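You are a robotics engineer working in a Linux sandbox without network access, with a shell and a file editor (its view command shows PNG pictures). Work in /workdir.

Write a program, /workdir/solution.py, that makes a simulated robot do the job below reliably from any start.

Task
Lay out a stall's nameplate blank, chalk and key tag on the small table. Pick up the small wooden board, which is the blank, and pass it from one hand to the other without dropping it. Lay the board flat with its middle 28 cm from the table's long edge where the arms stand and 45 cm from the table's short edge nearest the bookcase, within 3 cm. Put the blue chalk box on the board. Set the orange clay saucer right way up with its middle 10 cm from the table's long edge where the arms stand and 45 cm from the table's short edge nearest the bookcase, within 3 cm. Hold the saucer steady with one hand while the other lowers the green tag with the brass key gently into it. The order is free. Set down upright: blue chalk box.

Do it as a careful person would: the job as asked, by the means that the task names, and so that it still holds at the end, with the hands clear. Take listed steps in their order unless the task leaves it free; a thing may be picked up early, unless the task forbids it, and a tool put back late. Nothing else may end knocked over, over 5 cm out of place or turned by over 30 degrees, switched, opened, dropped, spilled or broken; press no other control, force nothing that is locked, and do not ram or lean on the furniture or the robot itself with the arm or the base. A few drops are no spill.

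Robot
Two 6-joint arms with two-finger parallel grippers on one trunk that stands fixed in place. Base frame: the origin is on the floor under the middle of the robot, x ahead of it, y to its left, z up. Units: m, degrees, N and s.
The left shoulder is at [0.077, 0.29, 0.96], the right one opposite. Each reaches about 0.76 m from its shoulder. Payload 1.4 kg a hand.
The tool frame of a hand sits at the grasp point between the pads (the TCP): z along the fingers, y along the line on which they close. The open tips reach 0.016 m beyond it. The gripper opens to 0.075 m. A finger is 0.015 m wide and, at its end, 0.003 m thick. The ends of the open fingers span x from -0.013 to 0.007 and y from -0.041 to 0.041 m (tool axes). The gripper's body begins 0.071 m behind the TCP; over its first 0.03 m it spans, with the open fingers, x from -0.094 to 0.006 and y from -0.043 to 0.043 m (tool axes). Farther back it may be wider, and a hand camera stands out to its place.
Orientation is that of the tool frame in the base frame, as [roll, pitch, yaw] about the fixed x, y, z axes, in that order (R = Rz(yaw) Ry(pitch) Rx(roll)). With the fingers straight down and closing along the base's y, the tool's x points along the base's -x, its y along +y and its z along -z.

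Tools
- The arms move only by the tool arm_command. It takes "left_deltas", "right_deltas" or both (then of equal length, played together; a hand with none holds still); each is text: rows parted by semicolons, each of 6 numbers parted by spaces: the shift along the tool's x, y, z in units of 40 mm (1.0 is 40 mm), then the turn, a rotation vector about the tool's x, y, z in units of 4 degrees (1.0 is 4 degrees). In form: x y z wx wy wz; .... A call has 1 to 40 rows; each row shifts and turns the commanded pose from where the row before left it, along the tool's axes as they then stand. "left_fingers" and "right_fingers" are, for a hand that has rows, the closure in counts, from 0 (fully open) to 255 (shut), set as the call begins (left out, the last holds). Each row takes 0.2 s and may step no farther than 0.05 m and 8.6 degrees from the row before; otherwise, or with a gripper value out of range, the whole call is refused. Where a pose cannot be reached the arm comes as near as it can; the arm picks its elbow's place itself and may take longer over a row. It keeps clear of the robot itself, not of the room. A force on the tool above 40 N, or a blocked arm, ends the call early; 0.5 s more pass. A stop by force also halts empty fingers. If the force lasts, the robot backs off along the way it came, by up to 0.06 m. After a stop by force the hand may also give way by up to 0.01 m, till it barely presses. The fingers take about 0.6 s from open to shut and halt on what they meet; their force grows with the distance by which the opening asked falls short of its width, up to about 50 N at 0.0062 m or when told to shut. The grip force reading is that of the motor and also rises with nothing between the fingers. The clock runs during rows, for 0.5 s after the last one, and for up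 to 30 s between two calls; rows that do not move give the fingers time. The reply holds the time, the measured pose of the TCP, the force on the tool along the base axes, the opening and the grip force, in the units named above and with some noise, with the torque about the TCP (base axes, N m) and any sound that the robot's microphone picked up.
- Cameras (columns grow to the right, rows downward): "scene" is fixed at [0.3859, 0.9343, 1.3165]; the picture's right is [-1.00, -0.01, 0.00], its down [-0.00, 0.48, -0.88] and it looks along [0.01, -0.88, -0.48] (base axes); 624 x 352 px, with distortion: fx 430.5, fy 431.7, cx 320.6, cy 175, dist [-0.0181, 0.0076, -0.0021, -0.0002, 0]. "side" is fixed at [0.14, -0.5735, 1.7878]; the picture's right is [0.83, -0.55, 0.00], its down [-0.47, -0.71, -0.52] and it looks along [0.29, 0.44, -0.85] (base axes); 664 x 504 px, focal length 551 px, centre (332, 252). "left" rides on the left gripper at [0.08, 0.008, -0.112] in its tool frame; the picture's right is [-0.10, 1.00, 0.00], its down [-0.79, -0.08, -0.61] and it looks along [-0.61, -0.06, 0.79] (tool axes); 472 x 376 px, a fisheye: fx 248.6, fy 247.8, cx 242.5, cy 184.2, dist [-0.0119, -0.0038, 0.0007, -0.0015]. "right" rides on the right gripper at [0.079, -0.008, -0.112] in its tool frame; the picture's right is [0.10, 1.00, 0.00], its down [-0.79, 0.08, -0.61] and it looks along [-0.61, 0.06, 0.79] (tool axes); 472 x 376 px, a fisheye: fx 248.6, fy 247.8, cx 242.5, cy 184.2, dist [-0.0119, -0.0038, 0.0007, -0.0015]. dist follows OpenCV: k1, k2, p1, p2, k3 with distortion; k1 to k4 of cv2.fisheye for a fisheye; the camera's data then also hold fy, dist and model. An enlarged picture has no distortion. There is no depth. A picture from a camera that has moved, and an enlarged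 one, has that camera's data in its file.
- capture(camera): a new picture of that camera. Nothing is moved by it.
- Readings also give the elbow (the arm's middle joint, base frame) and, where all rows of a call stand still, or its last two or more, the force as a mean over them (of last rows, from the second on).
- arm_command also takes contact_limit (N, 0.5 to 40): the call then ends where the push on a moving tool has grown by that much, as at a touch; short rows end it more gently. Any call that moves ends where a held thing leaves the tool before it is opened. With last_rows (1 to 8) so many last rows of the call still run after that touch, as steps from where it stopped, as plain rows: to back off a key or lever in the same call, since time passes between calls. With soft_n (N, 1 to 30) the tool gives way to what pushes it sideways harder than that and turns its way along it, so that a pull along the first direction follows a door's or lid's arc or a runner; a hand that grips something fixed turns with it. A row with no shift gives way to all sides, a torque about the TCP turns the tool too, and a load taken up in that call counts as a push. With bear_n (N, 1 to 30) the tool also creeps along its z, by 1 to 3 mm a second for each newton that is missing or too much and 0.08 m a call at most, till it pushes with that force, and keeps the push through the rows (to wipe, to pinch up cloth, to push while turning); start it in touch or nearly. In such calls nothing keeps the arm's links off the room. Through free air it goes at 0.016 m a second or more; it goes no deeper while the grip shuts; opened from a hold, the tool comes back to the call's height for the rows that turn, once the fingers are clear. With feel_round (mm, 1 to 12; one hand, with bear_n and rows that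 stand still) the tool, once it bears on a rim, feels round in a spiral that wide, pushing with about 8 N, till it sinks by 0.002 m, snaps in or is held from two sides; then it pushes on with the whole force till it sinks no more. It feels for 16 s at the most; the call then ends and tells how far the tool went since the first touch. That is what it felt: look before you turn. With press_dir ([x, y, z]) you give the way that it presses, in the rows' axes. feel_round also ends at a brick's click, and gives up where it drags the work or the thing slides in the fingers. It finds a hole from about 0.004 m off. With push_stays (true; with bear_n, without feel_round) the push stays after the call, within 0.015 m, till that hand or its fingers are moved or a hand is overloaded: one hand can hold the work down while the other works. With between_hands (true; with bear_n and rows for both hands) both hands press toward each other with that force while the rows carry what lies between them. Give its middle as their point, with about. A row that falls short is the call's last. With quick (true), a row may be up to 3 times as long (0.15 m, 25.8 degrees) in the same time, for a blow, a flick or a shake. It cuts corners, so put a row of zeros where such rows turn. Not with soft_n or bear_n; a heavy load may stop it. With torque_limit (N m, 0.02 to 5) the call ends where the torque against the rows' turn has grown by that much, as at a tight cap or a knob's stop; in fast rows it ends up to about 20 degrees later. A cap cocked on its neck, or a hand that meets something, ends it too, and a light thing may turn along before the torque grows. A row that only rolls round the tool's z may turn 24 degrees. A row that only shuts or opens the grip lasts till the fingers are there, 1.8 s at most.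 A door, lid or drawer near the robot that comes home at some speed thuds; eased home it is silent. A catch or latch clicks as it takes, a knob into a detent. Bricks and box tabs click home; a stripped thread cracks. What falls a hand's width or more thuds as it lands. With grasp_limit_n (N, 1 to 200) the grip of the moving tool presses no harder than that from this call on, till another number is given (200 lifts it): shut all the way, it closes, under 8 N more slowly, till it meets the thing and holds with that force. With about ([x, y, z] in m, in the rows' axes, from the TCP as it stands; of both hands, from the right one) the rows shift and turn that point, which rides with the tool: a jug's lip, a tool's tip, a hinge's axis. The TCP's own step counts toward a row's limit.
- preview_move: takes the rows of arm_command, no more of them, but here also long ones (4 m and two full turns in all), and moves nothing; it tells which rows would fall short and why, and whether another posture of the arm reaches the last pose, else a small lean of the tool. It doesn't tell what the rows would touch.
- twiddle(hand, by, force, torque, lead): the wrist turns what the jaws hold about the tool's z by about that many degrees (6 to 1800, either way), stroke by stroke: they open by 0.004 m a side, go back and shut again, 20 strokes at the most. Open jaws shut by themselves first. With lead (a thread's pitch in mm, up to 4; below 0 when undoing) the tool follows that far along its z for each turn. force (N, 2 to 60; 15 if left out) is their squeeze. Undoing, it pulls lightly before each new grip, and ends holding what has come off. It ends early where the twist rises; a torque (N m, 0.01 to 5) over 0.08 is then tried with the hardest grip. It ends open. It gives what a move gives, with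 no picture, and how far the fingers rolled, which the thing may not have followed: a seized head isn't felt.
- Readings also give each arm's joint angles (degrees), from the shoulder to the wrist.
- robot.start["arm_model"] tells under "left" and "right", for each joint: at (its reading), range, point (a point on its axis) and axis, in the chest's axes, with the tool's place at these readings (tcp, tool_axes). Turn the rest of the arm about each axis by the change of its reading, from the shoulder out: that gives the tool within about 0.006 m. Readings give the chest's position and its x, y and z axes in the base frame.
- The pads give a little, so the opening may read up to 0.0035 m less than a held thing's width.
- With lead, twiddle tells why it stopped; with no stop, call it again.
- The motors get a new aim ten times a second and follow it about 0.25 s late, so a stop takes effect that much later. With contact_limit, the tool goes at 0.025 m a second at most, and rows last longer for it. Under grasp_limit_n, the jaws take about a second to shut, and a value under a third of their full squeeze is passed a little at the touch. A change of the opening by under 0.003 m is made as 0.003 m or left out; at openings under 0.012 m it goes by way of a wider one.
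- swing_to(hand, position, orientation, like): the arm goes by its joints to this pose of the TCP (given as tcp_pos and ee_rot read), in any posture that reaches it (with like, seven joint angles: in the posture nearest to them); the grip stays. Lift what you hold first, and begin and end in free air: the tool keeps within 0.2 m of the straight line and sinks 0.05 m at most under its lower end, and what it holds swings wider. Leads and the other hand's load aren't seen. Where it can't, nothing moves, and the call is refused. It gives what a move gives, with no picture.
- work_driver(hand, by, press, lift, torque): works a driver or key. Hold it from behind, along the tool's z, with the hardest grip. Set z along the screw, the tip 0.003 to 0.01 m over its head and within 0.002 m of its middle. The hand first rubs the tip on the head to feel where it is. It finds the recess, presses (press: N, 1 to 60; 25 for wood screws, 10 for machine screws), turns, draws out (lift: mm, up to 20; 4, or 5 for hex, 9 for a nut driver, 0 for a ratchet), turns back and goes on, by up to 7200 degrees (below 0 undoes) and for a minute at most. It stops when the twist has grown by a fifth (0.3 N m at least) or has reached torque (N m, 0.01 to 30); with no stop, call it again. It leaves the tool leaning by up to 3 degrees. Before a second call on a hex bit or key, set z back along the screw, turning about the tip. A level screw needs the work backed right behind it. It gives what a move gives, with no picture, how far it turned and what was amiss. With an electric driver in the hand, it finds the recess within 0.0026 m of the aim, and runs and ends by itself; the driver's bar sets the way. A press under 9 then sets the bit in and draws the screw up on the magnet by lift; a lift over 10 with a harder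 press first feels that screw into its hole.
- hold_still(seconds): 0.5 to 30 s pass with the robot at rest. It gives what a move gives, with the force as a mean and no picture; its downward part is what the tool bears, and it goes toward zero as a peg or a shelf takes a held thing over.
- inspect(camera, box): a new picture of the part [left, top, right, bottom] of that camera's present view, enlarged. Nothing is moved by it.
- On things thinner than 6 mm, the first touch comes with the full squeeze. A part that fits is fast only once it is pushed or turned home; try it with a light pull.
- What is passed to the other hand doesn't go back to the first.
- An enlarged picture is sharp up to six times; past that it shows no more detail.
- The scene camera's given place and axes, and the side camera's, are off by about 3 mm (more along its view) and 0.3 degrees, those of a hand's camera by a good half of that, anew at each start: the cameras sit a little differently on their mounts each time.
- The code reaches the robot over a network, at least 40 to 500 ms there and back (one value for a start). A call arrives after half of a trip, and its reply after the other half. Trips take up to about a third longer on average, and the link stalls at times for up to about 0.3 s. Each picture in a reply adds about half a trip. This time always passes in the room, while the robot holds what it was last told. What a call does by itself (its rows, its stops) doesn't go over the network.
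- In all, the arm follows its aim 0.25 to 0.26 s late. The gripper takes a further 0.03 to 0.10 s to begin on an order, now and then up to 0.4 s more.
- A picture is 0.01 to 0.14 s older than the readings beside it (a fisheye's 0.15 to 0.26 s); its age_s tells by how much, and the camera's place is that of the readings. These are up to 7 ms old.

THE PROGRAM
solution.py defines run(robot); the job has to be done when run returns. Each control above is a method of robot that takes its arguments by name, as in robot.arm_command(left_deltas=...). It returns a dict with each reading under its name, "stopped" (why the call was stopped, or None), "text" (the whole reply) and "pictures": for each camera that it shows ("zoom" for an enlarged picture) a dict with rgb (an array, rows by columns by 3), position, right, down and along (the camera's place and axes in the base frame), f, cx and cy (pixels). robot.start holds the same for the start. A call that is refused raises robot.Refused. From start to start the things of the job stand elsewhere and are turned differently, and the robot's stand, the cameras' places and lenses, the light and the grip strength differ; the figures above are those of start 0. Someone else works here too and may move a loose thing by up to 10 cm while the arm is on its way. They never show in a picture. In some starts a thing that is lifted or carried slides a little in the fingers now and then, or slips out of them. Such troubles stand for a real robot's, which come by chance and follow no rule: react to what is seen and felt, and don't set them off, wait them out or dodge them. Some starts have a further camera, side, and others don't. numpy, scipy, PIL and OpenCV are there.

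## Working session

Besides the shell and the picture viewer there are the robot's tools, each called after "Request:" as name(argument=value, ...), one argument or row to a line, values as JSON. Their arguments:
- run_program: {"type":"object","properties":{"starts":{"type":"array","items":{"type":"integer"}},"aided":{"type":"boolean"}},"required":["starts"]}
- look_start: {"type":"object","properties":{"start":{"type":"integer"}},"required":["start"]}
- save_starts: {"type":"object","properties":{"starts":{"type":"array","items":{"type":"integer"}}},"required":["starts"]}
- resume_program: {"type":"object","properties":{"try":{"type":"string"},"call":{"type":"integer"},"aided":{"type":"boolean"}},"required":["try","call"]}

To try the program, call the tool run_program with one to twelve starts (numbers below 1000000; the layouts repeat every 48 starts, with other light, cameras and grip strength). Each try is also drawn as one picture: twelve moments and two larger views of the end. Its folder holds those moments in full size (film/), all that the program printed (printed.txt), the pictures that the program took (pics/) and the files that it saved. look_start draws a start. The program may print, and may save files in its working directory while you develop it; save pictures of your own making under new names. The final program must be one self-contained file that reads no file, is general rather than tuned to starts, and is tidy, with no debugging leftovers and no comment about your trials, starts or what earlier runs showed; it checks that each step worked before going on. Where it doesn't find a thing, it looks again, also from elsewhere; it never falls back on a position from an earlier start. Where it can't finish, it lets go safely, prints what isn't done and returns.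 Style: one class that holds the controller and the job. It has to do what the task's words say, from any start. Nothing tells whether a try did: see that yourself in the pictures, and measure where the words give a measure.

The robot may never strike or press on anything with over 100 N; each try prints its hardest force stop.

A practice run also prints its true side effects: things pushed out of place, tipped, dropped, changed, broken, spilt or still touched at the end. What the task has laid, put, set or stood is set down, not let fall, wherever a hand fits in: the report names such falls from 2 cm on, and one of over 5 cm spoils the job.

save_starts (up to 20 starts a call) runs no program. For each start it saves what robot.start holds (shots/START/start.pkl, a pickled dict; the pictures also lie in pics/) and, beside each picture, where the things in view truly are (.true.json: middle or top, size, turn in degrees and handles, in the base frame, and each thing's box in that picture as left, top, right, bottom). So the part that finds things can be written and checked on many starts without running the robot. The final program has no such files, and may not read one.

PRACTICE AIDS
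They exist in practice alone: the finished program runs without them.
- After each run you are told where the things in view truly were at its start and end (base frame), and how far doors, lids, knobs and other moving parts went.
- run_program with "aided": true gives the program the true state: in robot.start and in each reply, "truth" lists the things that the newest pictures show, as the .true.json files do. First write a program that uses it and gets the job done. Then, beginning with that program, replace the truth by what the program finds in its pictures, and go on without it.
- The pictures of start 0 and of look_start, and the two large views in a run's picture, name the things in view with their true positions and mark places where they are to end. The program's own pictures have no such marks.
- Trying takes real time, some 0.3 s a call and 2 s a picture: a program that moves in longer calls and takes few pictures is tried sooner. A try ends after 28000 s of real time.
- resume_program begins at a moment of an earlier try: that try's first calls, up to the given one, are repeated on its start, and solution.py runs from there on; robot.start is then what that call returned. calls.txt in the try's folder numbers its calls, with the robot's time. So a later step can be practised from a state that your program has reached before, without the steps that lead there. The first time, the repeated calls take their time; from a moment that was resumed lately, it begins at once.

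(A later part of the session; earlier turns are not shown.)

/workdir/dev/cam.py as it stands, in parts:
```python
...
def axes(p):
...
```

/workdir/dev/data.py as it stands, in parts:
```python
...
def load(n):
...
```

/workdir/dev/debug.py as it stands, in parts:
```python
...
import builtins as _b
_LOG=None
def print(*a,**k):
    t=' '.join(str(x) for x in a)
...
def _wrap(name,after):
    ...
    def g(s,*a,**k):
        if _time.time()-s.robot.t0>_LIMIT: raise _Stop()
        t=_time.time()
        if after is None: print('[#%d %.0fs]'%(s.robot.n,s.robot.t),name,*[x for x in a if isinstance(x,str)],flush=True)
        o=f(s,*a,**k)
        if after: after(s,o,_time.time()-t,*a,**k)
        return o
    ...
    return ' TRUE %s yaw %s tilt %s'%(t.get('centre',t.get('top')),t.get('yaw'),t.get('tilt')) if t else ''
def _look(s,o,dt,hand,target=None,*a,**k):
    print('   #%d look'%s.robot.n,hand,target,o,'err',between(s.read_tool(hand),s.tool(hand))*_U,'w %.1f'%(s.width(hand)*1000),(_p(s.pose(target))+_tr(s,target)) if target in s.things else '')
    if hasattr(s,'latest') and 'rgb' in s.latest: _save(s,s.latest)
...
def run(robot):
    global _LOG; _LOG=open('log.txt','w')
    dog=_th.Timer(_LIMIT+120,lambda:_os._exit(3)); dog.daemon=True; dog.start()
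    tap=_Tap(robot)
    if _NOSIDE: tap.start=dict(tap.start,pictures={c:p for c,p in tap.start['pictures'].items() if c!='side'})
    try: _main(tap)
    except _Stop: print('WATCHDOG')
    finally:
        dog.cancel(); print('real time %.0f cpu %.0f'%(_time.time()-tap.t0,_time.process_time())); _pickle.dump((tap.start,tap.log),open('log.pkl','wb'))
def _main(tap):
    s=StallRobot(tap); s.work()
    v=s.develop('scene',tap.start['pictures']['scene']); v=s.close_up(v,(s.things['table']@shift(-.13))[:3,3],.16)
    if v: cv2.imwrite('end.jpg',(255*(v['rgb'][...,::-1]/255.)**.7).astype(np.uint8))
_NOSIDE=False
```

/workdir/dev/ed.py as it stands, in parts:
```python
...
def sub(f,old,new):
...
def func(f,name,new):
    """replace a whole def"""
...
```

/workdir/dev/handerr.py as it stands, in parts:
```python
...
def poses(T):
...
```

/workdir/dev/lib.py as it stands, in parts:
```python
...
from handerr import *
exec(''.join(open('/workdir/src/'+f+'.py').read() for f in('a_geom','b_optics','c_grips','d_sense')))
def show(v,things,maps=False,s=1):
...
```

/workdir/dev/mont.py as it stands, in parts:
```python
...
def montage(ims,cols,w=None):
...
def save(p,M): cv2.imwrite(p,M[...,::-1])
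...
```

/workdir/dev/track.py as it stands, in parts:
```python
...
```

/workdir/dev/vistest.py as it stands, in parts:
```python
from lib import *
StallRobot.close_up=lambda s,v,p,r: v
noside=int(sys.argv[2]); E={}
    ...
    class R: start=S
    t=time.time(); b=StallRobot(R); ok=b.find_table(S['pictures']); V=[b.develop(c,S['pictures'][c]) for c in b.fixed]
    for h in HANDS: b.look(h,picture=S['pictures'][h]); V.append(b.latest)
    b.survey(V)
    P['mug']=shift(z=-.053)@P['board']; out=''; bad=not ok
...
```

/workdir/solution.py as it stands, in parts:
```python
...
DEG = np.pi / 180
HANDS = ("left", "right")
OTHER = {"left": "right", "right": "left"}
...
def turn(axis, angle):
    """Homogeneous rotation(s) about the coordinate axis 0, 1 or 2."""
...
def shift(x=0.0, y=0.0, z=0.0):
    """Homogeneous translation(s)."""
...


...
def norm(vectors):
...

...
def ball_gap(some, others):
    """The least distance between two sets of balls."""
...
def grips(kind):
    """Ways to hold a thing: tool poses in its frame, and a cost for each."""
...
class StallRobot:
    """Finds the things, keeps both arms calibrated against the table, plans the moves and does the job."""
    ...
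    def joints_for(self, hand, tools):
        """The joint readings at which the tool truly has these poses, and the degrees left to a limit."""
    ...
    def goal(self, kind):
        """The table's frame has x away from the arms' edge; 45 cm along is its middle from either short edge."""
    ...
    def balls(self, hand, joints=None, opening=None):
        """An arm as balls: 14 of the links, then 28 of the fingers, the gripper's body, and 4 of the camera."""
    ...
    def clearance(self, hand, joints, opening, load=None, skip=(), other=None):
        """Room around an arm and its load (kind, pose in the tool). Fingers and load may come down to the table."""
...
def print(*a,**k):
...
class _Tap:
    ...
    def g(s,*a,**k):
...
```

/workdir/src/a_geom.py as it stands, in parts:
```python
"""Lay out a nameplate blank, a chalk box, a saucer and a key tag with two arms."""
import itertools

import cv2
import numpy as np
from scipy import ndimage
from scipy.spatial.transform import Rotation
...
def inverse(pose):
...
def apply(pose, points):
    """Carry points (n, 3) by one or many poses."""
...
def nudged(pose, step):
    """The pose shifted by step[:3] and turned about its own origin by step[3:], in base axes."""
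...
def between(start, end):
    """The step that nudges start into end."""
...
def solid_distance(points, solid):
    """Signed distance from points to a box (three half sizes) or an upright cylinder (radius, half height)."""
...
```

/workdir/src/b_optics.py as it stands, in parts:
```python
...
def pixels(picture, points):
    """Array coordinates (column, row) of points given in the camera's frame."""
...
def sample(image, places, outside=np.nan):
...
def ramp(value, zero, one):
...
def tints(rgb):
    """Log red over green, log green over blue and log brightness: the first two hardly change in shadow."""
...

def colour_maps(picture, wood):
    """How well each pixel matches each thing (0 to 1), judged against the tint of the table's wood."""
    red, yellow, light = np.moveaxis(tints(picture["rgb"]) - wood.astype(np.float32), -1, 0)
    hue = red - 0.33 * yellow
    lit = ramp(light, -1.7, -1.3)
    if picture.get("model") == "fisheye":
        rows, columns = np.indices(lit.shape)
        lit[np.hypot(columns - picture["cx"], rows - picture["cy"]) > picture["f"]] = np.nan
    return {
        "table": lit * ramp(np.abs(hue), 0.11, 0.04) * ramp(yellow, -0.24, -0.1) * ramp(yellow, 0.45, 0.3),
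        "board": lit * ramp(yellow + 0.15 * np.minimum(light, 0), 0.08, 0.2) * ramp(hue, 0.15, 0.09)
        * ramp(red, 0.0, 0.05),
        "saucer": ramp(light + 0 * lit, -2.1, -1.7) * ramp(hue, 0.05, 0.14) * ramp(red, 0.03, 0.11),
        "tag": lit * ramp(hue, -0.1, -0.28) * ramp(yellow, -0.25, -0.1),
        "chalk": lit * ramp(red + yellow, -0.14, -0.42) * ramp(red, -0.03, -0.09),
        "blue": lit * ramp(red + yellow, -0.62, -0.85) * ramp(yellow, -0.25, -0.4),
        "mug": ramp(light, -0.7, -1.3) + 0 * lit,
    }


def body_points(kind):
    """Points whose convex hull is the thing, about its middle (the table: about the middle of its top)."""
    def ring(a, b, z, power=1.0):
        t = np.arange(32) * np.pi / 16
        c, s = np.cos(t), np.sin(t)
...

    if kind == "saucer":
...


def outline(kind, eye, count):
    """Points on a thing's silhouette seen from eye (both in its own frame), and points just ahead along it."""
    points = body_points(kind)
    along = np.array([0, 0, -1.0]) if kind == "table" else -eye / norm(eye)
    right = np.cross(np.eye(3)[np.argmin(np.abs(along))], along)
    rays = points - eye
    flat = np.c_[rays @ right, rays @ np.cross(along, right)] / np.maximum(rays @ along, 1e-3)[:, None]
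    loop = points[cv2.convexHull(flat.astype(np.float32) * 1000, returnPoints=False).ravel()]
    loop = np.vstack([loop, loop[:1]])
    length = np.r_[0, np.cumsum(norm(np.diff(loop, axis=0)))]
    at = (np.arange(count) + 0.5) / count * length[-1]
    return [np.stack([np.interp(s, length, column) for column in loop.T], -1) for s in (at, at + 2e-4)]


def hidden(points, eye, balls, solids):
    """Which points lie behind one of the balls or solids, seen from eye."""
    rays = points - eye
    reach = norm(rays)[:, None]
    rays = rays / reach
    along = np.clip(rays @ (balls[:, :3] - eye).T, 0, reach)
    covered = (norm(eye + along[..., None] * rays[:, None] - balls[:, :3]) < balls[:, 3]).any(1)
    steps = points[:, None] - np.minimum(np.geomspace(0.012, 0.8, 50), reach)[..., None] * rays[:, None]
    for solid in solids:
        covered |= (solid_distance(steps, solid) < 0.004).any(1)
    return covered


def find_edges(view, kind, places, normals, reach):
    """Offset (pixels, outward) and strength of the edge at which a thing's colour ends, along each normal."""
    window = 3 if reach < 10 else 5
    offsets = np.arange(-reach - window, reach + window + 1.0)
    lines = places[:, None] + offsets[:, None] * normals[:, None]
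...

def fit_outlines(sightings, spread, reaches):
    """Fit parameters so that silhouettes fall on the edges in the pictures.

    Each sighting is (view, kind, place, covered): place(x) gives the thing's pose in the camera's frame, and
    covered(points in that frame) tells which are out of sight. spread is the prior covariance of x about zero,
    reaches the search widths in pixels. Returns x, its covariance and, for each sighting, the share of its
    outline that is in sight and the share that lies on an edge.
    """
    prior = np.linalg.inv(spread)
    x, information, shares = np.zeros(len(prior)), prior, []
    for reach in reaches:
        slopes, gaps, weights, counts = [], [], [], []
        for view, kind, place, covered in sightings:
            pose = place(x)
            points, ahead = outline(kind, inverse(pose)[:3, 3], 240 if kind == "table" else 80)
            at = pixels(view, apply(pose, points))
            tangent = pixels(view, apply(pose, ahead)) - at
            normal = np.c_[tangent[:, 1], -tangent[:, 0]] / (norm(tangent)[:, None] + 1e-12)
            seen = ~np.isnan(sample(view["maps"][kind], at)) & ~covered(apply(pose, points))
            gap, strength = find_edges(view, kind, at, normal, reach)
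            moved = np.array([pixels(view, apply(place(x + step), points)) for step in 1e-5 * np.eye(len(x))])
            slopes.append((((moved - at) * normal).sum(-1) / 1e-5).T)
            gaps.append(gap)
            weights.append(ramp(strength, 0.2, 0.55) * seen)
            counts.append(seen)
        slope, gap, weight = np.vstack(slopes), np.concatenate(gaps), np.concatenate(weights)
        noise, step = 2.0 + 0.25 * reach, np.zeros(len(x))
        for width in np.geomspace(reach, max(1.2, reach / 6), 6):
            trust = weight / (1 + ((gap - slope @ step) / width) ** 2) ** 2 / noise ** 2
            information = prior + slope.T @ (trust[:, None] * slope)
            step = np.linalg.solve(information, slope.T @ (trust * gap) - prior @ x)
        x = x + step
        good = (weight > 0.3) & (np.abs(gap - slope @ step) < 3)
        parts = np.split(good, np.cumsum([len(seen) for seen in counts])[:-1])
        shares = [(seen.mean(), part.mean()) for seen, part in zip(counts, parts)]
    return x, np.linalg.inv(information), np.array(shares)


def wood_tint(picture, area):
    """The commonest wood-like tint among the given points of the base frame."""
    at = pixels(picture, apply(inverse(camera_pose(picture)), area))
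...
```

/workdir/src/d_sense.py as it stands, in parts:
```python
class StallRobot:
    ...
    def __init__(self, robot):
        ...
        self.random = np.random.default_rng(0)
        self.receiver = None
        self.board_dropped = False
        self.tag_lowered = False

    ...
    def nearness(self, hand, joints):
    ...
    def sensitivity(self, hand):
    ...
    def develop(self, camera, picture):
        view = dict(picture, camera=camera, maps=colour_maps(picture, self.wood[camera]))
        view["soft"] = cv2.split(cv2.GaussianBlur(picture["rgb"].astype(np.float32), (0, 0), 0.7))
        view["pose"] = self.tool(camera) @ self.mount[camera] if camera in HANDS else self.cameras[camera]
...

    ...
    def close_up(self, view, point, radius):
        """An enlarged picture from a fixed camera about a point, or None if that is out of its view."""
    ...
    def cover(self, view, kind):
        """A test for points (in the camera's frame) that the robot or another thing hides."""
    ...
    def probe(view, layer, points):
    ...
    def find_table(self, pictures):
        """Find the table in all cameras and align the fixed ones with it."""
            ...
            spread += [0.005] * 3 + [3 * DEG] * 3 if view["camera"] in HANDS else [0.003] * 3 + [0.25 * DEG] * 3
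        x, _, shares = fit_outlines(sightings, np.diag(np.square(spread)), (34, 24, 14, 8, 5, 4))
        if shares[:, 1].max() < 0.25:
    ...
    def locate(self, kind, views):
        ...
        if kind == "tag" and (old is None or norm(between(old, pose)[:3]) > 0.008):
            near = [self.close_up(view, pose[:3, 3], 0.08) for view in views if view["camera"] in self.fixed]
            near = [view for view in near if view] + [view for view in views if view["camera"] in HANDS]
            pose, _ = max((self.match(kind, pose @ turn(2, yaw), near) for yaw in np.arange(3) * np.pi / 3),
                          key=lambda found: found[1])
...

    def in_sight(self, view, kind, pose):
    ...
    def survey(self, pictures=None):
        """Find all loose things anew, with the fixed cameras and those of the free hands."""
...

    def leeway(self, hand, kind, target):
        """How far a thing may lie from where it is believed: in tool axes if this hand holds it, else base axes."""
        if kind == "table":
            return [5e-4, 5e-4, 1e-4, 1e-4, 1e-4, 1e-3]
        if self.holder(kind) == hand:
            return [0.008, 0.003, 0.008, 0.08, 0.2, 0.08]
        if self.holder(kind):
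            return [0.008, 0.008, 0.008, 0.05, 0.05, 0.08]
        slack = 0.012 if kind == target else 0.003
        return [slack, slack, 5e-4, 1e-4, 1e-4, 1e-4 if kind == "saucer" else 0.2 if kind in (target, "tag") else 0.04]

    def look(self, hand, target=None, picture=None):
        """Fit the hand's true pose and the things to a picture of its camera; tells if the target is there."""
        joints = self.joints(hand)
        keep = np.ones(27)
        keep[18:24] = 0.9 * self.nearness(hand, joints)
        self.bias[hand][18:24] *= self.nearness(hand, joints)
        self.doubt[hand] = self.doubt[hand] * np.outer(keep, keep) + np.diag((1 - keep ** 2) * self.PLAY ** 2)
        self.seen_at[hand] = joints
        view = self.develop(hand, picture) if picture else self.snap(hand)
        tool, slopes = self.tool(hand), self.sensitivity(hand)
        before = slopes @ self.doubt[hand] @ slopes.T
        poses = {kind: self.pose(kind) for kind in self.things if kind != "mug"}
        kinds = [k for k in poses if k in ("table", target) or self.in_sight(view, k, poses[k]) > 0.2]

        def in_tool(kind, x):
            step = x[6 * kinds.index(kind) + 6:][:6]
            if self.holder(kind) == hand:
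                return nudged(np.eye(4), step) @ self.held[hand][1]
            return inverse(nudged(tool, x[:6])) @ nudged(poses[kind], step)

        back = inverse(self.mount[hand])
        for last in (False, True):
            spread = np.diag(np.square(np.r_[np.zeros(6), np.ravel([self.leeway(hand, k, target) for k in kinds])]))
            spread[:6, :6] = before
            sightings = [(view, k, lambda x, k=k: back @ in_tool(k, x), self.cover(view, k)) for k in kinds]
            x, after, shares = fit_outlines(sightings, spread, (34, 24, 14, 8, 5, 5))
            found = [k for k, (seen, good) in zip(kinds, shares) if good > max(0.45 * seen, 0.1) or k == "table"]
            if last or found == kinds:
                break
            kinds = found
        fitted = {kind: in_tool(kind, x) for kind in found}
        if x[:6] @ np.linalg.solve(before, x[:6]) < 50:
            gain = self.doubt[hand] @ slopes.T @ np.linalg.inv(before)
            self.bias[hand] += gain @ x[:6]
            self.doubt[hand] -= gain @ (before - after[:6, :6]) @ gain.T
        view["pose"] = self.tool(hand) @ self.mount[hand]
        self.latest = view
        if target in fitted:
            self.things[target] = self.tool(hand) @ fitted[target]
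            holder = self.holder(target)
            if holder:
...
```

View /workdir/dev/m.png

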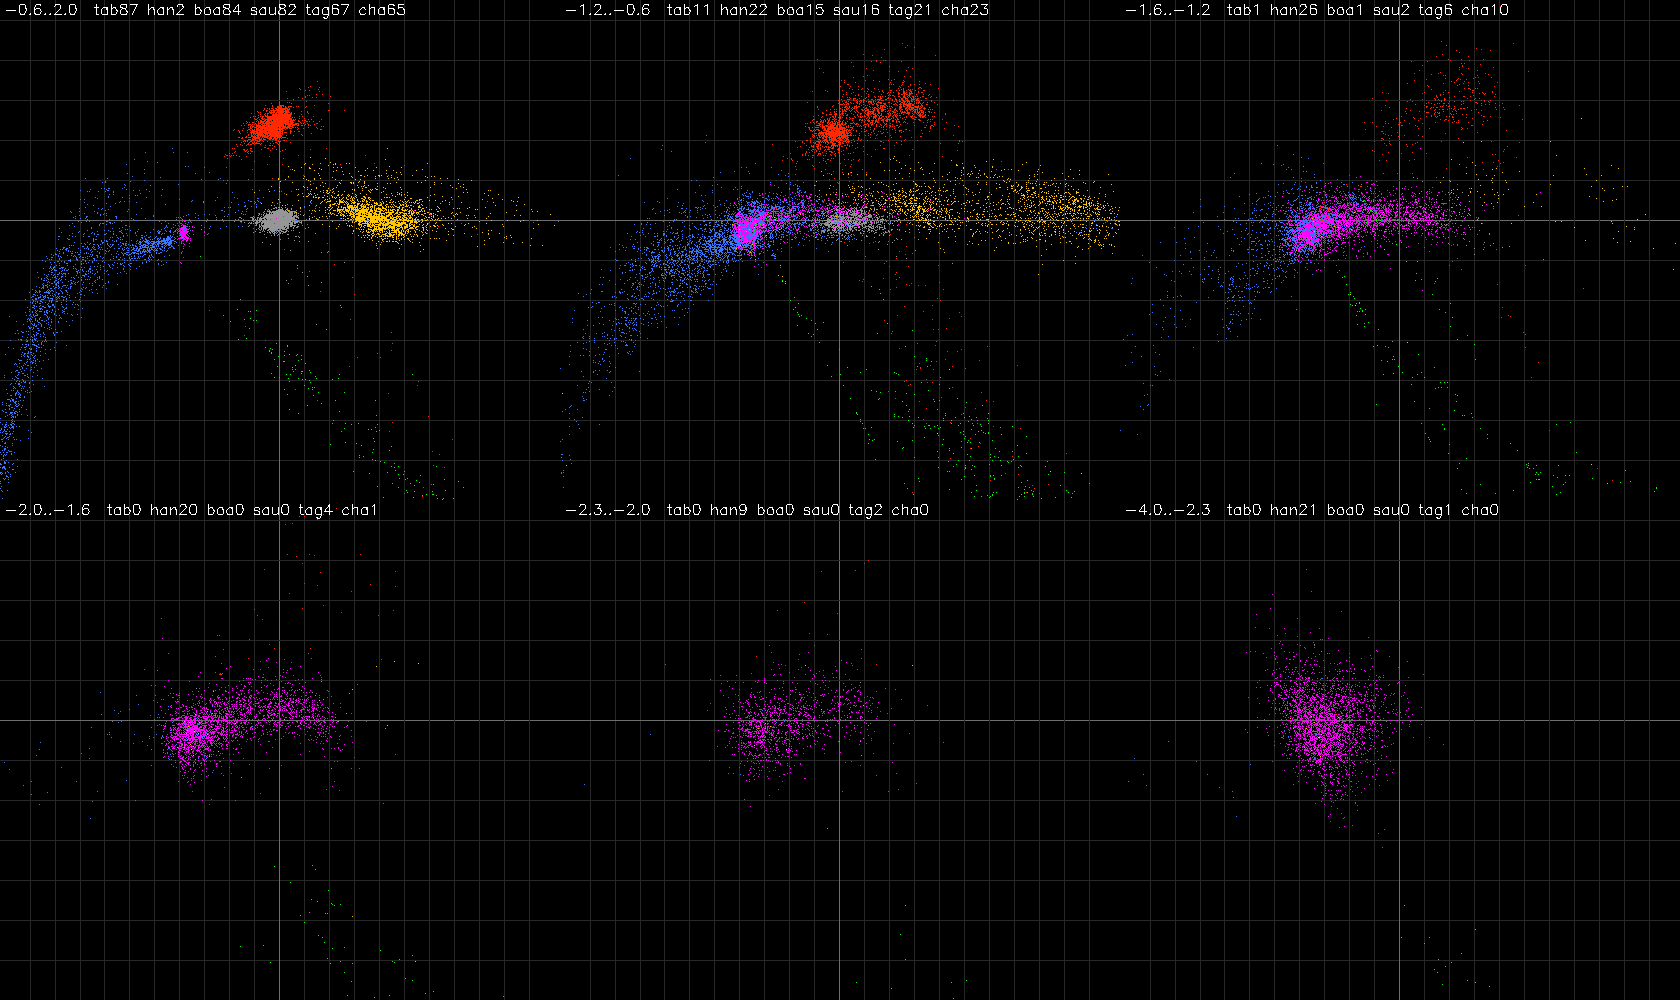

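```bash
cd /workdir/dev; export OMP_NUM_THREADS=1 OPENBLAS_NUM_THREADS=1; python3 track.py 009_start6 0 500 | tail -14; python3 - <<'E'
from lib import *
S,L=pickle.load(open('/workdir/runs/009_start6/log.pkl','rb'))
print(L[119][2]['text'][:400])
class R: start=S
b=StallRobot(R)
for i in range(114,128):
    if 'left_tcp_pos' in L[i][2]:
        b.reading=L[i][2]; A,B=b.balls('left'),b.balls('right'); D=norm(A[:,None,:3]-B[:,:3])-A[:,3:]-B[:,3]; print(i+1,round(D.min(),3),np.unravel_index(D.argmin(),D.shape))
import glob
for d in sorted(glob.glob('/workdir/runs/00[89]_*')):
    S,L=pickle.load(open(d+'/log.pkl','rb')); g=[]
    for k,a,o in L:
        if 'left_tcp_pos' in o: b.reading=o; g.append(ball_gap(b.balls('left'),b.balls('right')))
    print(d[-8:],'min gap pass %.3f tag %.3f'%(min(g[:30]),min(g[30:]+[1])),end='; ')
E
cat > /tmp/t3.py <<'E'
import sys; sys.path[:0]=['/workdir','/workdir/dev']
from handerr import load,poses
from solution import *
S,T=load(43)
import solution
class R: start=S; Refused=Exception
b=StallRobot(solution._Tap(R)); P=poses(T); b.things=dict(P); b.things['mug']=shift(z=-.053)@P['board']; b.things['board']=b.goal('board')@turn(2,np.pi/2)
for hw in (3,0):
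  b.handle_ways=-np.pi/2+np.arange(-hw,hw+1)*15*DEG
  W,c=grips('chalk'); W=W[2::5]
  for h in HANDS:
    t=P['chalk']@W; q,sl=b.joints_for(h,t); print(h,sl.round(),'\n',(1000*b.clearance(h,q,.048,None,('chalk',),b.balls(OTHER[h],b.REST[OTHER[h]]))).round())
E
python3 /tmp/t3.py
```

```text
118 l 23 last [-1.6  4.1 -5.3  3.5 -2.   8.1] aim-q [-0.04  0.65 -0.85  0.49 -0.59  0.39] F [-6.4  4.6 -1.1] ff 19.7 miss [-0.  -2.5 -1. ]
120 l 8 last [-1.1  1.3  0.4 -2.4  1.4 -1.2] aim-q [-1.15  1.71  0.1  -2.37  1.64 -1.42] F [-2.   3.1  0.7] ff 19.7 miss [  0.3  -6.2 -13.5]
121 l 8 last [ 0.3  1.1  0.8 -2.   0.4  0.3] aim-q [-0.83  1.97  0.02 -1.52  1.41 -0.87] F [ 0.4 -0.2  0.6] ff 18.9 miss [ -1.8  -2.  -15.4]
122 l 2 last [-1.1  1.  -0.7 -0.7  0.9 -1.3] aim-q [-1.27  2.24 -0.4  -1.29  1.35 -1.12] F [ 2.5 -0.6  1.3] ff 19.3 miss [ -3.9  -5.3 -15.7]
123 l 2 last [-0.3  0.3 -0.   0.6  0.  -0. ] aim-q [-1.21  2.36 -0.32 -0.5   1.17 -1.14] F [1.2 1.  1.2] ff 19.5 miss [ -7.3  -2.6 -17.2]
124 l 2 last [ 0.   0.1  0.1  0.3 -0.6 -0. ] aim-q [-1.13  2.21 -0.01 -0.32  0.73 -1.17] F [-5.3  3.9  1. ] ff 19.0 miss [ -9.5  -1.8 -17.3]
125 l 10 last [ 0.   0.8  0.4 -1.1 -0.  -0. ] aim-q [-0.97  2.78 -0.28  0.23  0.45 -0.83] F [ 1.2 -0.4  1.8] ff 19.2 miss [-11.8   0.5 -20.9]
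126 l 3 last [0. 0. 0. 0. 0. 0.] aim-q [-0.93  2.7  -0.3  -0.94  0.86 -0.83] F [-1.3  2.   4.1] ff 0.0 miss [ -6.5  -1.5 -19.7]
127 l 8 last [ 0.8 -1.7 -1.6  3.5 -0.   0.9] aim-q [-0.77 -0.09 -0.01 -1.83  0.73 -0.86] F [-0.5  0.  -1.8] ff 0.0 miss [ 3.7 -7.4  1.1]
128 l 19 last [ 5.6 -6.5  3.3  2.2  2.5 -6.8] aim-q [-2.07 -2.91  3.98 -1.8   1.39 -2.8 ] F [1.9 0.1 2.2] ff 0.0 miss [-7.4 -8.5 -7. ]
129 r 3 last [0. 0. 0. 0. 0. 0.] aim-q [ 0.07 -0.26 -0.12  0.17 -0.29  0.37] F [ 0.6  0.  -1.7] ff 0.0 miss [1.4 0.5 1.6]
130 r 8 last [-1.3 -4.3  1.1  3.6  0.5 -1.3] aim-q [-0.14 -0.68  0.37  0.2   0.33  0.02] F [ 2.7  1.9 -2.2] ff 0.0 miss [-1.3 -0.7  2.8]
131 l 3 last [-0.3 -0.   0.  -0.8 -0.   0. ] aim-q [-2.11 -2.79  3.61 -2.15  1.11 -2.11] F [0.8 0.8 0.5] ff 0.1 miss [-4.2 -8.2 -5.6]
132 r 19 last [ -4.6  -4.3  -2.7   7.9  -2.4 -13. ] aim-q [-0.32 -0.31 -0.81  0.63 -0.17 -0.28] F [ 0.4  0.7 -2.2] ff 0.2 miss [-0.8 -1.8  4.8]
time: 236.1
left_tcp_pos: [0.4178, 0.002, 0.8268]
left_ee_rot: [176.8, 21.0, 58.9]
left_force: [-2.0, 3.1, 0.7]
left_torque: [-0.06, 0.03, -0.06]
left_width: 0.0408
left_finger_force: 19.7
left_joint angles: [37.7, 44.8, 0.0, 76.6, 52.8, 69.5, -81.8]
left_elbow: [0.2229, 0.1739, 1.147]
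left hand out of reach, approached as far as the arm can: row 6 (row 6: the arm would meet the other arm; short b
115 0.138 (np.int64(48), np.int64(56))
116 0.141 (np.int64(36), np.int64(56))
118 0.018 (np.int64(41), np.int64(13))
120 -0.001 (np.int64(41), np.int64(13))
121 0.019 (np.int64(41), np.int64(13))
122 0.017 (np.int64(50), np.int64(13))
123 0.015 (np.int64(50), np.int64(13))
124 0.015 (np.int64(50), np.int64(13))
125 0.012 (np.int64(40), np.int64(44))
126 0.016 (np.int64(49), np.int64(44))
127 0.031 (np.int64(41), np.int64(13))
128 0.348 (np.int64(0), np.int64(56))
8_start0 min gap pass 0.093 tag 0.010; _start14 min gap pass 0.073 tag 0.034; 8_start7 min gap pass 0.052 tag 0.024; 9_start1 min gap pass 0.088 tag 1.000; _start10 min gap pass 0.064 tag 0.009; _start11 min gap pass 0.054 tag 0.023; _start12 min gap pass 0.060 tag 0.143; _start13 min gap pass 0.068 tag 0.029; _start15 min gap pass 0.242 tag 0.021; 9_start2 min gap pass 0.117 tag 0.025; 9_start3 min gap pass 0.054 tag 0.013; 9_start5 min gap pass 0.148 tag 0.197; 9_start6 min gap pass 0.058 tag -0.001; 9_start8 min gap pass 0.133 tag 1.000; 9_start9 min gap pass 0.078 tag 0.024; left [ -78.  -65.  -53.  -42.  -32.  -23.  -10.    1.    3.    4.    5.    5.    5.   42.   34.   25.   12.  -16.  -25.  -34.  -45.  -55.  -66.  -78.  -89. -101.] 
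 [-20.   5. -33. -23.  -3.  15.  21.   9.  -2. -12. -29. -43. -60. -13. -17. -34. -42. -31. -24. -16.  -5.   4.   3. -17. -26. -74.]
right [-47. -44. -40. -37. -33. -29. -25. -20. -16. -11.  -7.  -3.  -3.  -2.   3.   9.  15.  22.  29.  37.  45.  44.  35.  26.  17.   8.] 
 [-17. -17. -22.  -9.   8.  23.  21.   9.  -2. -12. -29. -43. -60. -13. -17. -34. -42. -29. -14. -14. -22. -24. -26. -26. -30. -33.]
left [ -78.  -65.  -53.  -42.  -32.  -23.  -10.    1.    3.    4.    5.    5.    5.   42.   34.   25.   12.  -16.  -25.  -34.  -45.  -55.  -66.  -78.  -89. -101.] 
 [-20.   5. -33. -23.  -3.  15.  21.   9.  -2. -12. -29. -43. -60. -13. -17. -34. -42. -31. -24. -16.  -5.   4.   3. -17. -26. -74.]
right [-47. -44. -40. -37. -33. -29. -25. -20. -16. -11.  -7.  -3.  -3.  -2.   3.   9.  15.  22.  29.  37.  45.  44.  35.  26.  17.   8.] 
 [ -8.  -1.   3.   0.   9.  23.  21.   9.  -2. -12. -29. -43. -60. -13. -17. -34. -42. -29. -14. -14. -22. -24. -26. -22. -30. -29.]
```

```bash
cd /workdir/dev; export OMP_NUM_THREADS=1 OPENBLAS_NUM_THREADS=1; python3 - <<'E'
from ed import *
func('b_optics','colour_maps','''
def colour_maps(picture, wood):
    """How well each pixel matches each thing (0 to 1), judged against the tint of the table's wood."""
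    red, yellow, light = np.moveaxis(tints(picture["rgb"]) - wood.astype(np.float32), -1, 0)
    hue = red - 0.33 * yellow
    if picture.get("model") == "fisheye":
        rows, columns = np.indices(light.shape)
        light[np.hypot(columns - picture["cx"], rows - picture["cy"]) > picture["f"]] = np.nan
    lit, dim, shade = ramp(light, -1.7, -1.3), ramp(light, -2.3, -1.9), np.maximum(-light, 0)
    return {
        "table": lit * ramp(np.abs(hue), 0.11, 0.04) * ramp(yellow, -0.24, -0.1) * ramp(yellow, 0.45, 0.3),
        "board": dim * ramp(yellow - 0.15 * shade, 0.08, 0.2) * ramp(hue, 0.17, 0.11) * ramp(hue, -0.25, -0.12),
        "saucer": dim * ramp(hue - 0.02 * shade, 0.05, 0.14) * ramp(red, 0.03, 0.11),
        "tag": ramp(hue + 0.03 * shade, -0.13, -0.33) * ramp(yellow, -0.25, -0.1),
        "chalk": ramp(light, -1.9, -1.5) * ramp(red + yellow, -0.14, -0.42) * ramp(red, -0.03, -0.09),
        "blue": dim * ramp(red + yellow, -0.62, -0.85) * ramp(yellow, -0.42, -0.56),
        "mug": ramp(light, -0.7, -1.3),
    }
''')
func('b_optics','outline','''
def outline(kind, eye, count):
    """Points on a thing's silhouette seen from eye (both in its own frame), and points just ahead along it."""
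    points = body_points(kind)
    along = np.clip(eye, points.min(0), points.max(0)) - eye - 1e-4 * eye
    along = np.array([0, 0, -1.0]) if kind == "table" else along / norm(along)
    right = np.cross(np.eye(3)[np.argmin(np.abs(along))], along)
    rays = points - eye
    flat = np.c_[rays @ right, rays @ np.cross(along, right)] / np.maximum(rays @ along, 1e-3)[:, None]
    corners = points[cv2.convexHull(flat.astype(np.float32) * 1000, returnPoints=False).ravel()]
    loop = np.linspace(corners, np.roll(corners, -1, 0), 2 + 60 // len(corners), axis=1).reshape(-1, 3)
    rays = (loop - eye) / norm(loop - eye)[:, None]
    length = np.r_[0, np.cumsum(norm(np.diff(rays, axis=0)) + 1e-12)]
    at = (np.arange(count) + 0.5) / count * length[-1]
    return [np.stack([np.interp(s, length, column) for column in loop.T], -1) for s in (at, at + 1e-4)]
''')
func('b_optics','fit_outlines','''
def fit_outlines(sightings, spread, reaches):
    """Fit parameters so that silhouettes fall on the edges in the pictures.

    Each sighting is (view, kind, place, covered): place(x) gives the thing's pose in the camera's frame, and
    covered(points in that frame) tells which are out of sight. spread is the prior covariance of x about zero,
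    reaches the search widths in pixels. Each silhouette may also swell a little, as blur makes it. Returns x,
    its covariance and, for each sighting, the shares of its outline that are in sight and that lie on an edge.
    """
    size = len(spread)
    prior = linalg.block_diag(np.linalg.inv(spread), np.eye(len(sightings)) / 0.6 ** 2)
    x = np.zeros(len(prior))
    for reach in reaches:
        slopes, gaps, weights, counts = [], [], [], []
        for (view, kind, place, covered), own in zip(sightings, np.eye(len(sightings))):
            pose = place(x)
            points, ahead = outline(kind, inverse(pose)[:3, 3], 240 if kind == "table" else 80)
            at = pixels(view, apply(pose, points))
            tangent = pixels(view, apply(pose, ahead)) - at
            normal = np.c_[tangent[:, 1], -tangent[:, 0]] / (norm(tangent)[:, None] + 1e-12)
            seen = ~np.isnan(sample(view["maps"][kind], at))
            seen[seen] = ~covered(apply(pose, points[seen]))
            gap, strength = find_edges(view, kind, at, normal, reach)
            moved = pixels(view, apply(np.array([place(x + step) for step in 1e-5 * np.eye(size, len(x))]), points))
            slopes.append(np.c_[(((moved - at) * normal).sum(-1) / 1e-5).T, np.tile(own, (len(at), 1))])
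            gaps.append(gap - own @ x[size:])
            weights.append(ramp(strength, 0.2, 0.55) * seen)
            counts.append(seen)
        slope, gap, weight = np.vstack(slopes), np.concatenate(gaps), np.concatenate(weights)
        noise, step = 2.0 + 0.25 * reach, np.zeros(len(x))
        for width in np.geomspace(reach, max(1.2, reach / 6), 6):
            trust = weight / (1 + ((gap - slope @ step) / width) ** 2) ** 2 / noise ** 2
            information = prior + slope.T @ (trust[:, None] * slope)
            step = np.linalg.solve(information, slope.T @ (trust * gap) - prior @ x)
        x = x + step
    good = (weight > 0.3) & (np.abs(gap - slope @ step) < 3)
    parts = np.split(good, np.cumsum([len(seen) for seen in counts])[:-1])
    shares = np.array([(seen.mean(), part.mean()) for seen, part in zip(counts, parts)])
    return x[:size], np.linalg.inv(information)[:size, :size], shares
''')
func('b_optics','hidden','''
def hidden(points, eye, balls, solids):
    """Which points lie behind one of the balls or solids, seen from eye."""
    reach = norm(points - eye)[:, None]
    rays = (points - eye) / reach
    bounds = np.vstack([balls] + [np.r_[pose[:3, 3], norm(half) + 0.004] for pose, half in solids])
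    ahead = rays @ (bounds[:, :3] - eye).T
    along = np.clip(ahead, 0, reach)
    crossed = norm(bounds[:, :3] - eye) ** 2 - along * (2 * ahead - along) < bounds[:, 3] ** 2
    covered = crossed[:, :len(balls)].any(1)
    for solid, near in zip(solids, crossed[:, len(balls):].T):
        near = near & ~covered
        if near.any():
            back = np.minimum(0.012 * 1.09 ** np.arange(50), reach[near])
            covered[near] = (solid_distance(points[near, None] - back[..., None] * rays[near, None], solid) < 0.004).any(1)
    return covered
''')
sub('b_optics','def body_points(kind):','@functools.cache\ndef body_points(kind):')
sub('a_geom','import itertools\n','import functools\nimport itertools\n')
sub('a_geom','from scipy import ndimage','from scipy import linalg, ndimage')
sub('d_sense','cv2.GaussianBlur(picture["rgb"].astype(np.float32), (0, 0), 0.7))','19 * np.sqrt(cv2.GaussianBlur(picture["rgb"].astype(np.float32), (0, 0), 0.7) + 6))')
func('d_sense','close_up','''
    def close_ups(self, point, radius):
        """Enlarged pictures about a point from those fixed cameras that have it in view."""
        views = []
        for camera in self.fixed:
            lens = self.robot.start["pictures"][camera]
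            local = apply(inverse(self.cameras[camera]), point[None])[0]
            size, middle = np.array(lens["rgb"].shape[1::-1]), pixels(lens, local)
            half = size * np.clip(radius * lens["f"] / norm(local) / size[1], 1 / 12, 0.5)
            if (middle > 0).all() and (middle < size).all():
                middle = np.clip(middle, half, size - half)
                reply = self.robot.inspect(camera=camera, box=[int(v) for v in np.r_[middle - half, middle + half]])
                views.append(self.develop(camera, reply["pictures"]["zoom"]))
        return views
''')
sub('d_sense','''            near = [self.close_up(view, pose[:3, 3], 0.08) for view in views if view["camera"] in self.fixed]
            near = [view for view in near if view] + [view for view in views if view["camera"] in HANDS]
''','''            near = self.close_ups(pose[:3, 3], 0.08) + [view for view in views if view["camera"] in HANDS]
''')
func('d_sense','match','''
    def filled(self, kind, pose, views):
        """The share of a thing's inside that shows its colour, or that of what belongs on it."""
        inner = apply(pose, np.vstack([body_points(kind) * s for s in (0.2, 0.45, 0.7)]))
        layers = {"saucer": ("saucer", "tag"), "board": ("board", "chalk")}.get(kind, (kind,))
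        fill = np.concatenate([sum(self.probe(view, layer, inner) for layer in layers)
                               [~self.cover(view, kind)(apply(inverse(view["pose"]), inner))] for view in views])
        return np.nansum(np.minimum(fill, 1)) / max(np.isfinite(fill).sum(), 1)

    def match(self, kind, guess, views, loose=False):
        """Fit a thing to the views from a guess: its pose, and how well that explains them (0 to 1)."""
        sightings = [(v, kind, lambda x, back=inverse(v["pose"]): back @ nudged(guess, x[:6]), self.cover(v, kind))
                     for v in views]
        scale = max(v["f"] / norm(guess[:3, 3] - v["pose"][:3, 3]) for v in views)
        reaches = [int(np.clip(scale * r, 4, 40)) for r in (0.025, 0.018, 0.012, 0.007, 0.004, 0.003)]
        spin = 1e-4 if kind in ("saucer", "mug") else 0.6
        slack = 0.005 if kind == "mug" else 0.03
        spread = [slack, slack] + ([0.02, 0.3, 0.3] if loose else [1e-4] * 3) + [spin]
        x, _, shares = fit_outlines(sightings, np.diag(np.square(spread)), reaches)
        pose = nudged(guess, x)
        return pose, shares[:, 1].sum() / max(shares[:, 0].sum(), 0.5) * ramp(self.filled(kind, pose, views), 0.1, 0.8)
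''')
func('d_sense','leeway','''
    def leeway(self, hand, kind, target):
        """How far a thing may lie from where it is believed: in tool axes if this hand holds it, else base axes."""
        if kind == "table":
            return [5e-4, 5e-4, 1e-4, 1e-4, 1e-4, 1e-3]
        if self.holder(kind) == hand:
            return [0.005, 0.002, 0.005, 0.05, 0.06 if kind == "board" else 0.15, 0.15 if kind == "tag" else 0.05]
        if self.holder(kind):
            return [0.005, 0.005, 0.005, 0.04, 0.04, 0.05]
        slack = 0.003 if kind != target else 0.005 if kind == "board" else 0.012
        spin = {"saucer": 1e-4, "board": 0.04, "tag": 0.2, "chalk": 0.2 if kind == target else 0.04}[kind]
        return [slack, slack, 5e-4, 1e-4, 1e-4, spin]
''')
func('d_sense','look','''
    def look(self, hand, target=None, picture=None):
        """Fit the hand's true pose and the things to a picture of its camera; tells if the target is there.

        A hand's camera sees the board edge on, so for the board the fixed cameras join in.
        """
        joints = self.joints(hand)
        keep = np.ones(27)
        keep[18:24] = 0.9 * self.nearness(hand, joints)
        self.bias[hand][18:24] *= self.nearness(hand, joints)
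        self.doubt[hand] = self.doubt[hand] * np.outer(keep, keep) + np.diag((1 - keep ** 2) * self.PLAY ** 2)
        self.seen_at[hand] = joints
        view = self.latest = self.develop(hand, picture or self.robot.capture(camera=hand)["pictures"][hand])
        tool, slopes = self.tool(hand), self.sensitivity(hand)
        before = slopes @ self.doubt[hand] @ slopes.T
        poses = {kind: self.pose(kind) for kind in self.things if kind != "mug"}
        kinds = [k for k in poses if k in ("table", target) or self.in_sight(view, k, poses[k]) > 0.2]
        afar = self.close_ups(poses["board"][:3, 3], 0.15) if target == "board" else []
        back = inverse(self.mount[hand])

        def in_tool(kind, x):
            step = x[6 * kinds.index(kind) + 6 + 3 * len(afar):][:6]
            if self.holder(kind) == hand:
                return nudged(np.eye(4), step) @ self.held[hand][1]
            return inverse(nudged(tool, x[:6])) @ nudged(poses[kind], step)

        def from_afar(index, x):
            camera = nudged(afar[index]["pose"], np.r_[x[6 + 3 * index:][:3], 0, 0, 0])
            return inverse(camera) @ nudged(tool, x[:6]) @ in_tool(target, x)

        for last in (False, True):
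            slack = np.concatenate([[0.003] * 3 * len(afar)] + [self.leeway(hand, k, target) for k in kinds])
            sightings = [(view, k, lambda x, k=k: back @ in_tool(k, x), self.cover(view, k)) for k in kinds]
            sightings += [(v, target, functools.partial(from_afar, i), self.cover(v, target))
                          for i, v in enumerate(afar) if target in kinds]
            x, after, shares = fit_outlines(sightings, linalg.block_diag(before, np.diag(slack ** 2)), (34, 24, 14, 8, 5, 5))
            totals = [shares[[sighting[1] == k for sighting in sightings]].sum(0) for k in kinds]
            found = [k for k, (seen, good) in zip(kinds, totals) if good > max(0.4 * seen, 0.1) or k == "table"]
            if last or found == kinds:
                break
            kinds = found
        if x[:6] @ np.linalg.solve(before, x[:6]) < 50:
            gain = self.doubt[hand] @ slopes.T @ np.linalg.inv(before)
            self.bias[hand] += gain @ x[:6]
            self.doubt[hand] -= gain @ (before - after[:6, :6]) @ gain.T
        view["pose"] = self.tool(hand) @ self.mount[hand]
        if target in found:
            self.things[target] = self.tool(hand) @ in_tool(target, x)
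            holder = self.holder(target)
            if holder:
                self.held[holder] = (target, inverse(self.tool(holder)) @ self.things[target])
        return target in found
''')
func('d_sense','snap','')
sub('d_sense','''        self.receiver = None
        self.board_dropped = False
''','''        self.latest = None
        self.adrift = set()
        self.receiver = None
''')
p='debug.py'; s=open(p).read()
s=s.replace("""v=s.develop('scene',tap.start['pictures']['scene']); v=s.close_up(v,(s.things['table']@shift(-.13))[:3,3],.16)
    if v: cv2.imwrite('end.jpg',(255*(v['rgb'][...,::-1]/255.)**.7).astype(np.uint8))""","""for v in s.close_ups((s.things['table']@shift(-.13))[:3,3],.12): cv2.imwrite('end_%s.jpg'%v['camera'],(255*(v['rgb'][...,::-1]/255.)**.7).astype(np.uint8))""")
s=s.replace("""        t=_time.time()
""","""        t=_time.time()
        if name in('look','survey') and _LOG: _STATES.append((name,s.robot.n,[x for x in a if isinstance(x,str)],_pickle.dumps({q:v for q,v in s.__dict__.items() if q not in('robot','latest','reading')}),{q:v for q,v in s.reading.items() if q!='pictures'}))
""").replace("_LOG=None\n","_LOG=None; _STATES=[]\n").replace("open('log.pkl','wb'))","open('log.pkl','wb')); _pickle.dump(_STATES,open('states.pkl','wb'))")
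s=s.replace("""if target in s.things else '')""","""if target in s.things else '',('inhand '+str(between(np.eye(4),s.held[hand][1]@_near(target,s.held[hand][1]))*_U)) if s.holder(target)==hand else '')""")
s=s.replace("def _look(","""def _near(k,T):
    W=grips(k)[0]; return W[np.argmin(norm((T@W)[:,:3,3])/.05+norm((T@W-np.eye(4))[:,:3,:3].reshape(-1,9)))]
def _look(""")
open(p,'w').write(s)
s=open('vistest.py').read().replace("StallRobot.close_up=lambda s,v,p,r: v","StallRobot.close_ups=lambda s,p,r: [s.develop(c,s.robot.start['pictures'][c]) for c in s.fixed]")
s=s.replace("""; V=[b.develop(c,S['pictures'][c]) for c in b.fixed]
    for h in HANDS: b.look(h,picture=S['pictures'][h]); V.append(b.latest)
    b.survey(V)""","; V=b.survey(S['pictures'])")
open('vistest.py','w').write(s)
E
(timeout 570 python3 vistest.py "range(60)" 0 > /tmp/v0.txt 2>&1 &); timeout 570 python3 vistest.py "range(60)" 1; sleep 60; cat /tmp/v0.txt
```

```text
4  boa 15/-3/0.93 tab 4/0/0.00 cha 4/1/0.89 sau 3/0/0.96 tag 4/5/1.00 mug 16/0/1.00 5 2.2
9  boa 13/2/0.96 tab 14/-0/0.00 cha 11/-2/0.99 sau 13/0/0.95 tag 11/-8/0.84 mug 14/0/0.62 10 2.6
29  boa 7/4/0.88 tab 7/-0/0.00 cha 5/-9/0.60 sau 5/0/0.95 tag 6/-74/0.87 mug 8/0/0.69 9 2.3
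42  boa 5/-1/0.88 tab 15/1/0.00 cha 5/2/0.92 sau 7/0/0.83 tag 17/36/0.96 mug 11/0/0.93 11 2.2
53  boa 6/-3/0.90 tab 16/1/0.00 cha 11/-0/0.92 sau 9/0/0.86 tag 5/10/0.91 mug 12/0/0.82 10 2.3
59  board MISSING tab 1/-0/0.00 cha 1/1/0.96 sau 2/0/0.97 tag 2/1/0.93 mug MISSING 24 2.6
board [[0.8, 1.5, 3.5, 7.8, 15.0], [0.0, 0.1, 0.8, 2.1, 3.8], [82.9, 87.7, 96.4, 98.9, 99.4]]
table [[0.2, 1.2, 3.8, 9.7, 15.7], [0.0, 0.0, 0.2, 0.4, 0.8], [0.0, 0.0, 0.0, 0.0, 0.0]]
chalk [[0.4, 0.9, 2.4, 6.9, 11.8], [0.0, 0.1, 0.6, 1.9, 9.0], [60.0, 76.0, 90.8, 99.2, 100.0]]
saucer [[0.9, 1.5, 2.6, 6.1, 12.8], [0.0, 0.0, 0.0, 0.0, 0.0], [78.2, 86.4, 95.1, 97.8, 98.8]]
tag [[0.1, 0.9, 2.7, 6.9, 17.5], [0.3, 1.6, 8.2, 29.2, 73.9], [79.9, 86.9, 96.6, 99.2, 100.0]]
mug [[0.9, 2.0, 4.4, 9.7, 15.7], [0.0, 0.0, 0.0, 0.0, 0.0], [48.9, 62.8, 74.8, 93.5, 100.0]]
37  boa 3/-1/0.91 tab 2/-0/0.00 cha 26/-0/0.58 sau 2/0/0.97 tag 1/33/0.93 mug 2/0/0.54 5 3.6
44  boa 11/0/0.87 tab 9/-0/0.00 cha 5/-2/0.76 sau 7/0/0.92 tag 6/6/0.95 mug 14/0/0.80 10 3.1
58  boa 17/0/0.85 tab 7/-0/0.00 cha 6/-2/0.82 sau 7/0/0.82 tag 6/-22/0.86 mug 20/0/0.73 5 2.9
board [[0.3, 0.6, 2.2, 6.7, 17.3], [0.0, 0.0, 0.3, 1.1, 5.6], [75.6, 86.7, 95.6, 99.2, 100.0]]
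table [[0.4, 1.0, 4.2, 9.2, 12.5], [0.0, 0.0, 0.1, 0.2, 0.5], [0.0, 0.0, 0.0, 0.0, 0.0]]
chalk [[0.3, 0.7, 2.4, 6.3, 26.2], [0.0, 0.1, 0.5, 1.7, 8.0], [58.4, 75.1, 88.0, 98.0, 100.0]]
saucer [[1.2, 1.8, 3.1, 5.9, 7.4], [0.0, 0.0, 0.0, 0.0, 0.0], [67.6, 88.0, 95.2, 98.0, 99.1]]
tag [[0.4, 0.9, 2.5, 5.9, 8.0], [0.1, 1.0, 7.0, 19.6, 69.2], [71.2, 87.8, 97.1, 99.5, 100.0]]
mug [[0.8, 1.8, 3.7, 10.2, 19.6], [0.0, 0.0, 0.0, 0.0, 0.0], [51.9, 57.8, 73.1, 85.9, 93.6]]
```

```bash
cd /workdir/dev; export OMP_NUM_THREADS=1 OPENBLAS_NUM_THREADS=1; cat > vshow.py <<'E'
from lib import *
StallRobot.close_ups=lambda s,p,r: [s.develop(c,s.robot.start['pictures'][c]) for c in s.fixed]
ims=[]
for n,noside,k in eval(sys.argv[1]):
    S,T=load(n); P=poses(T)
    if noside: del S['pictures']['side']
    class R: start=S
    b=StallRobot(R); b.find_table(S['pictures']); V=b.survey(S['pictures']); print(n,b.match(k,P[k],V)[1],[(v['camera'],round(b.match(k,P[k],[v])[1],2),b.wood[v['camera']].round(2).tolist()) for v in V])
    row=[]
    for v in V:
        m=(pixels(v,apply(inverse(v['pose']),P[k][None,:3,3]))[0]*1.5).astype(int)
        for maps in(0,1):
            im=show(v,b.things if not maps else {},maps,1.5); m=np.clip(m,[110,130],np.array(im.shape[1::-1])-[110,130]); row.append(im[m[1]-130:m[1]+130,m[0]-110:m[0]+110])
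    ims+=row+[row[0]*0]*(8-len(row))
save('/workdir/dev/m.png',montage(ims,8))
E
python3 vshow.py "[(59,1,'board'),(37,0,'chalk'),(58,0,'board')]"
```

```text
59 0.7635135135135135 [('scene', np.float64(0.78), [0.20000000298023224, 0.4099999964237213, 4.989999771118164]), ('left', np.float64(0.84), [0.18000000715255737, 0.46000000834465027, 4.960000038146973]), ('right', np.float64(0.57), [0.18000000715255737, 0.46000000834465027, 5.010000228881836])]
37 0.5895522388059701 [('scene', np.float64(0.84), [0.1599999964237213, 0.46000000834465027, 5.099999904632568]), ('side', np.float64(0.22), [0.2199999988079071, 0.4699999988079071, 5.090000152587891]), ('left', np.float64(0.81), [0.14000000059604645, 0.47999998927116394, 4.96999979019165]), ('right', np.float64(1.0), [0.20000000298023224, 0.5099999904632568, 4.880000114440918])]
58 0.8227272727272726 [('scene', np.float64(1.0), [0.17000000178813934, 0.38999998569488525, 4.849999904632568]), ('side', np.float64(1.0), [0.1899999976158142, 0.4399999976158142, 4.820000171661377]), ('left', np.float64(1.0), [0.18000000715255737, 0.41999998688697815, 4.949999809265137]), ('right', np.float64(0.0), [0.20999999344348907, 0.4300000071525574, 4.820000171661377])]
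```

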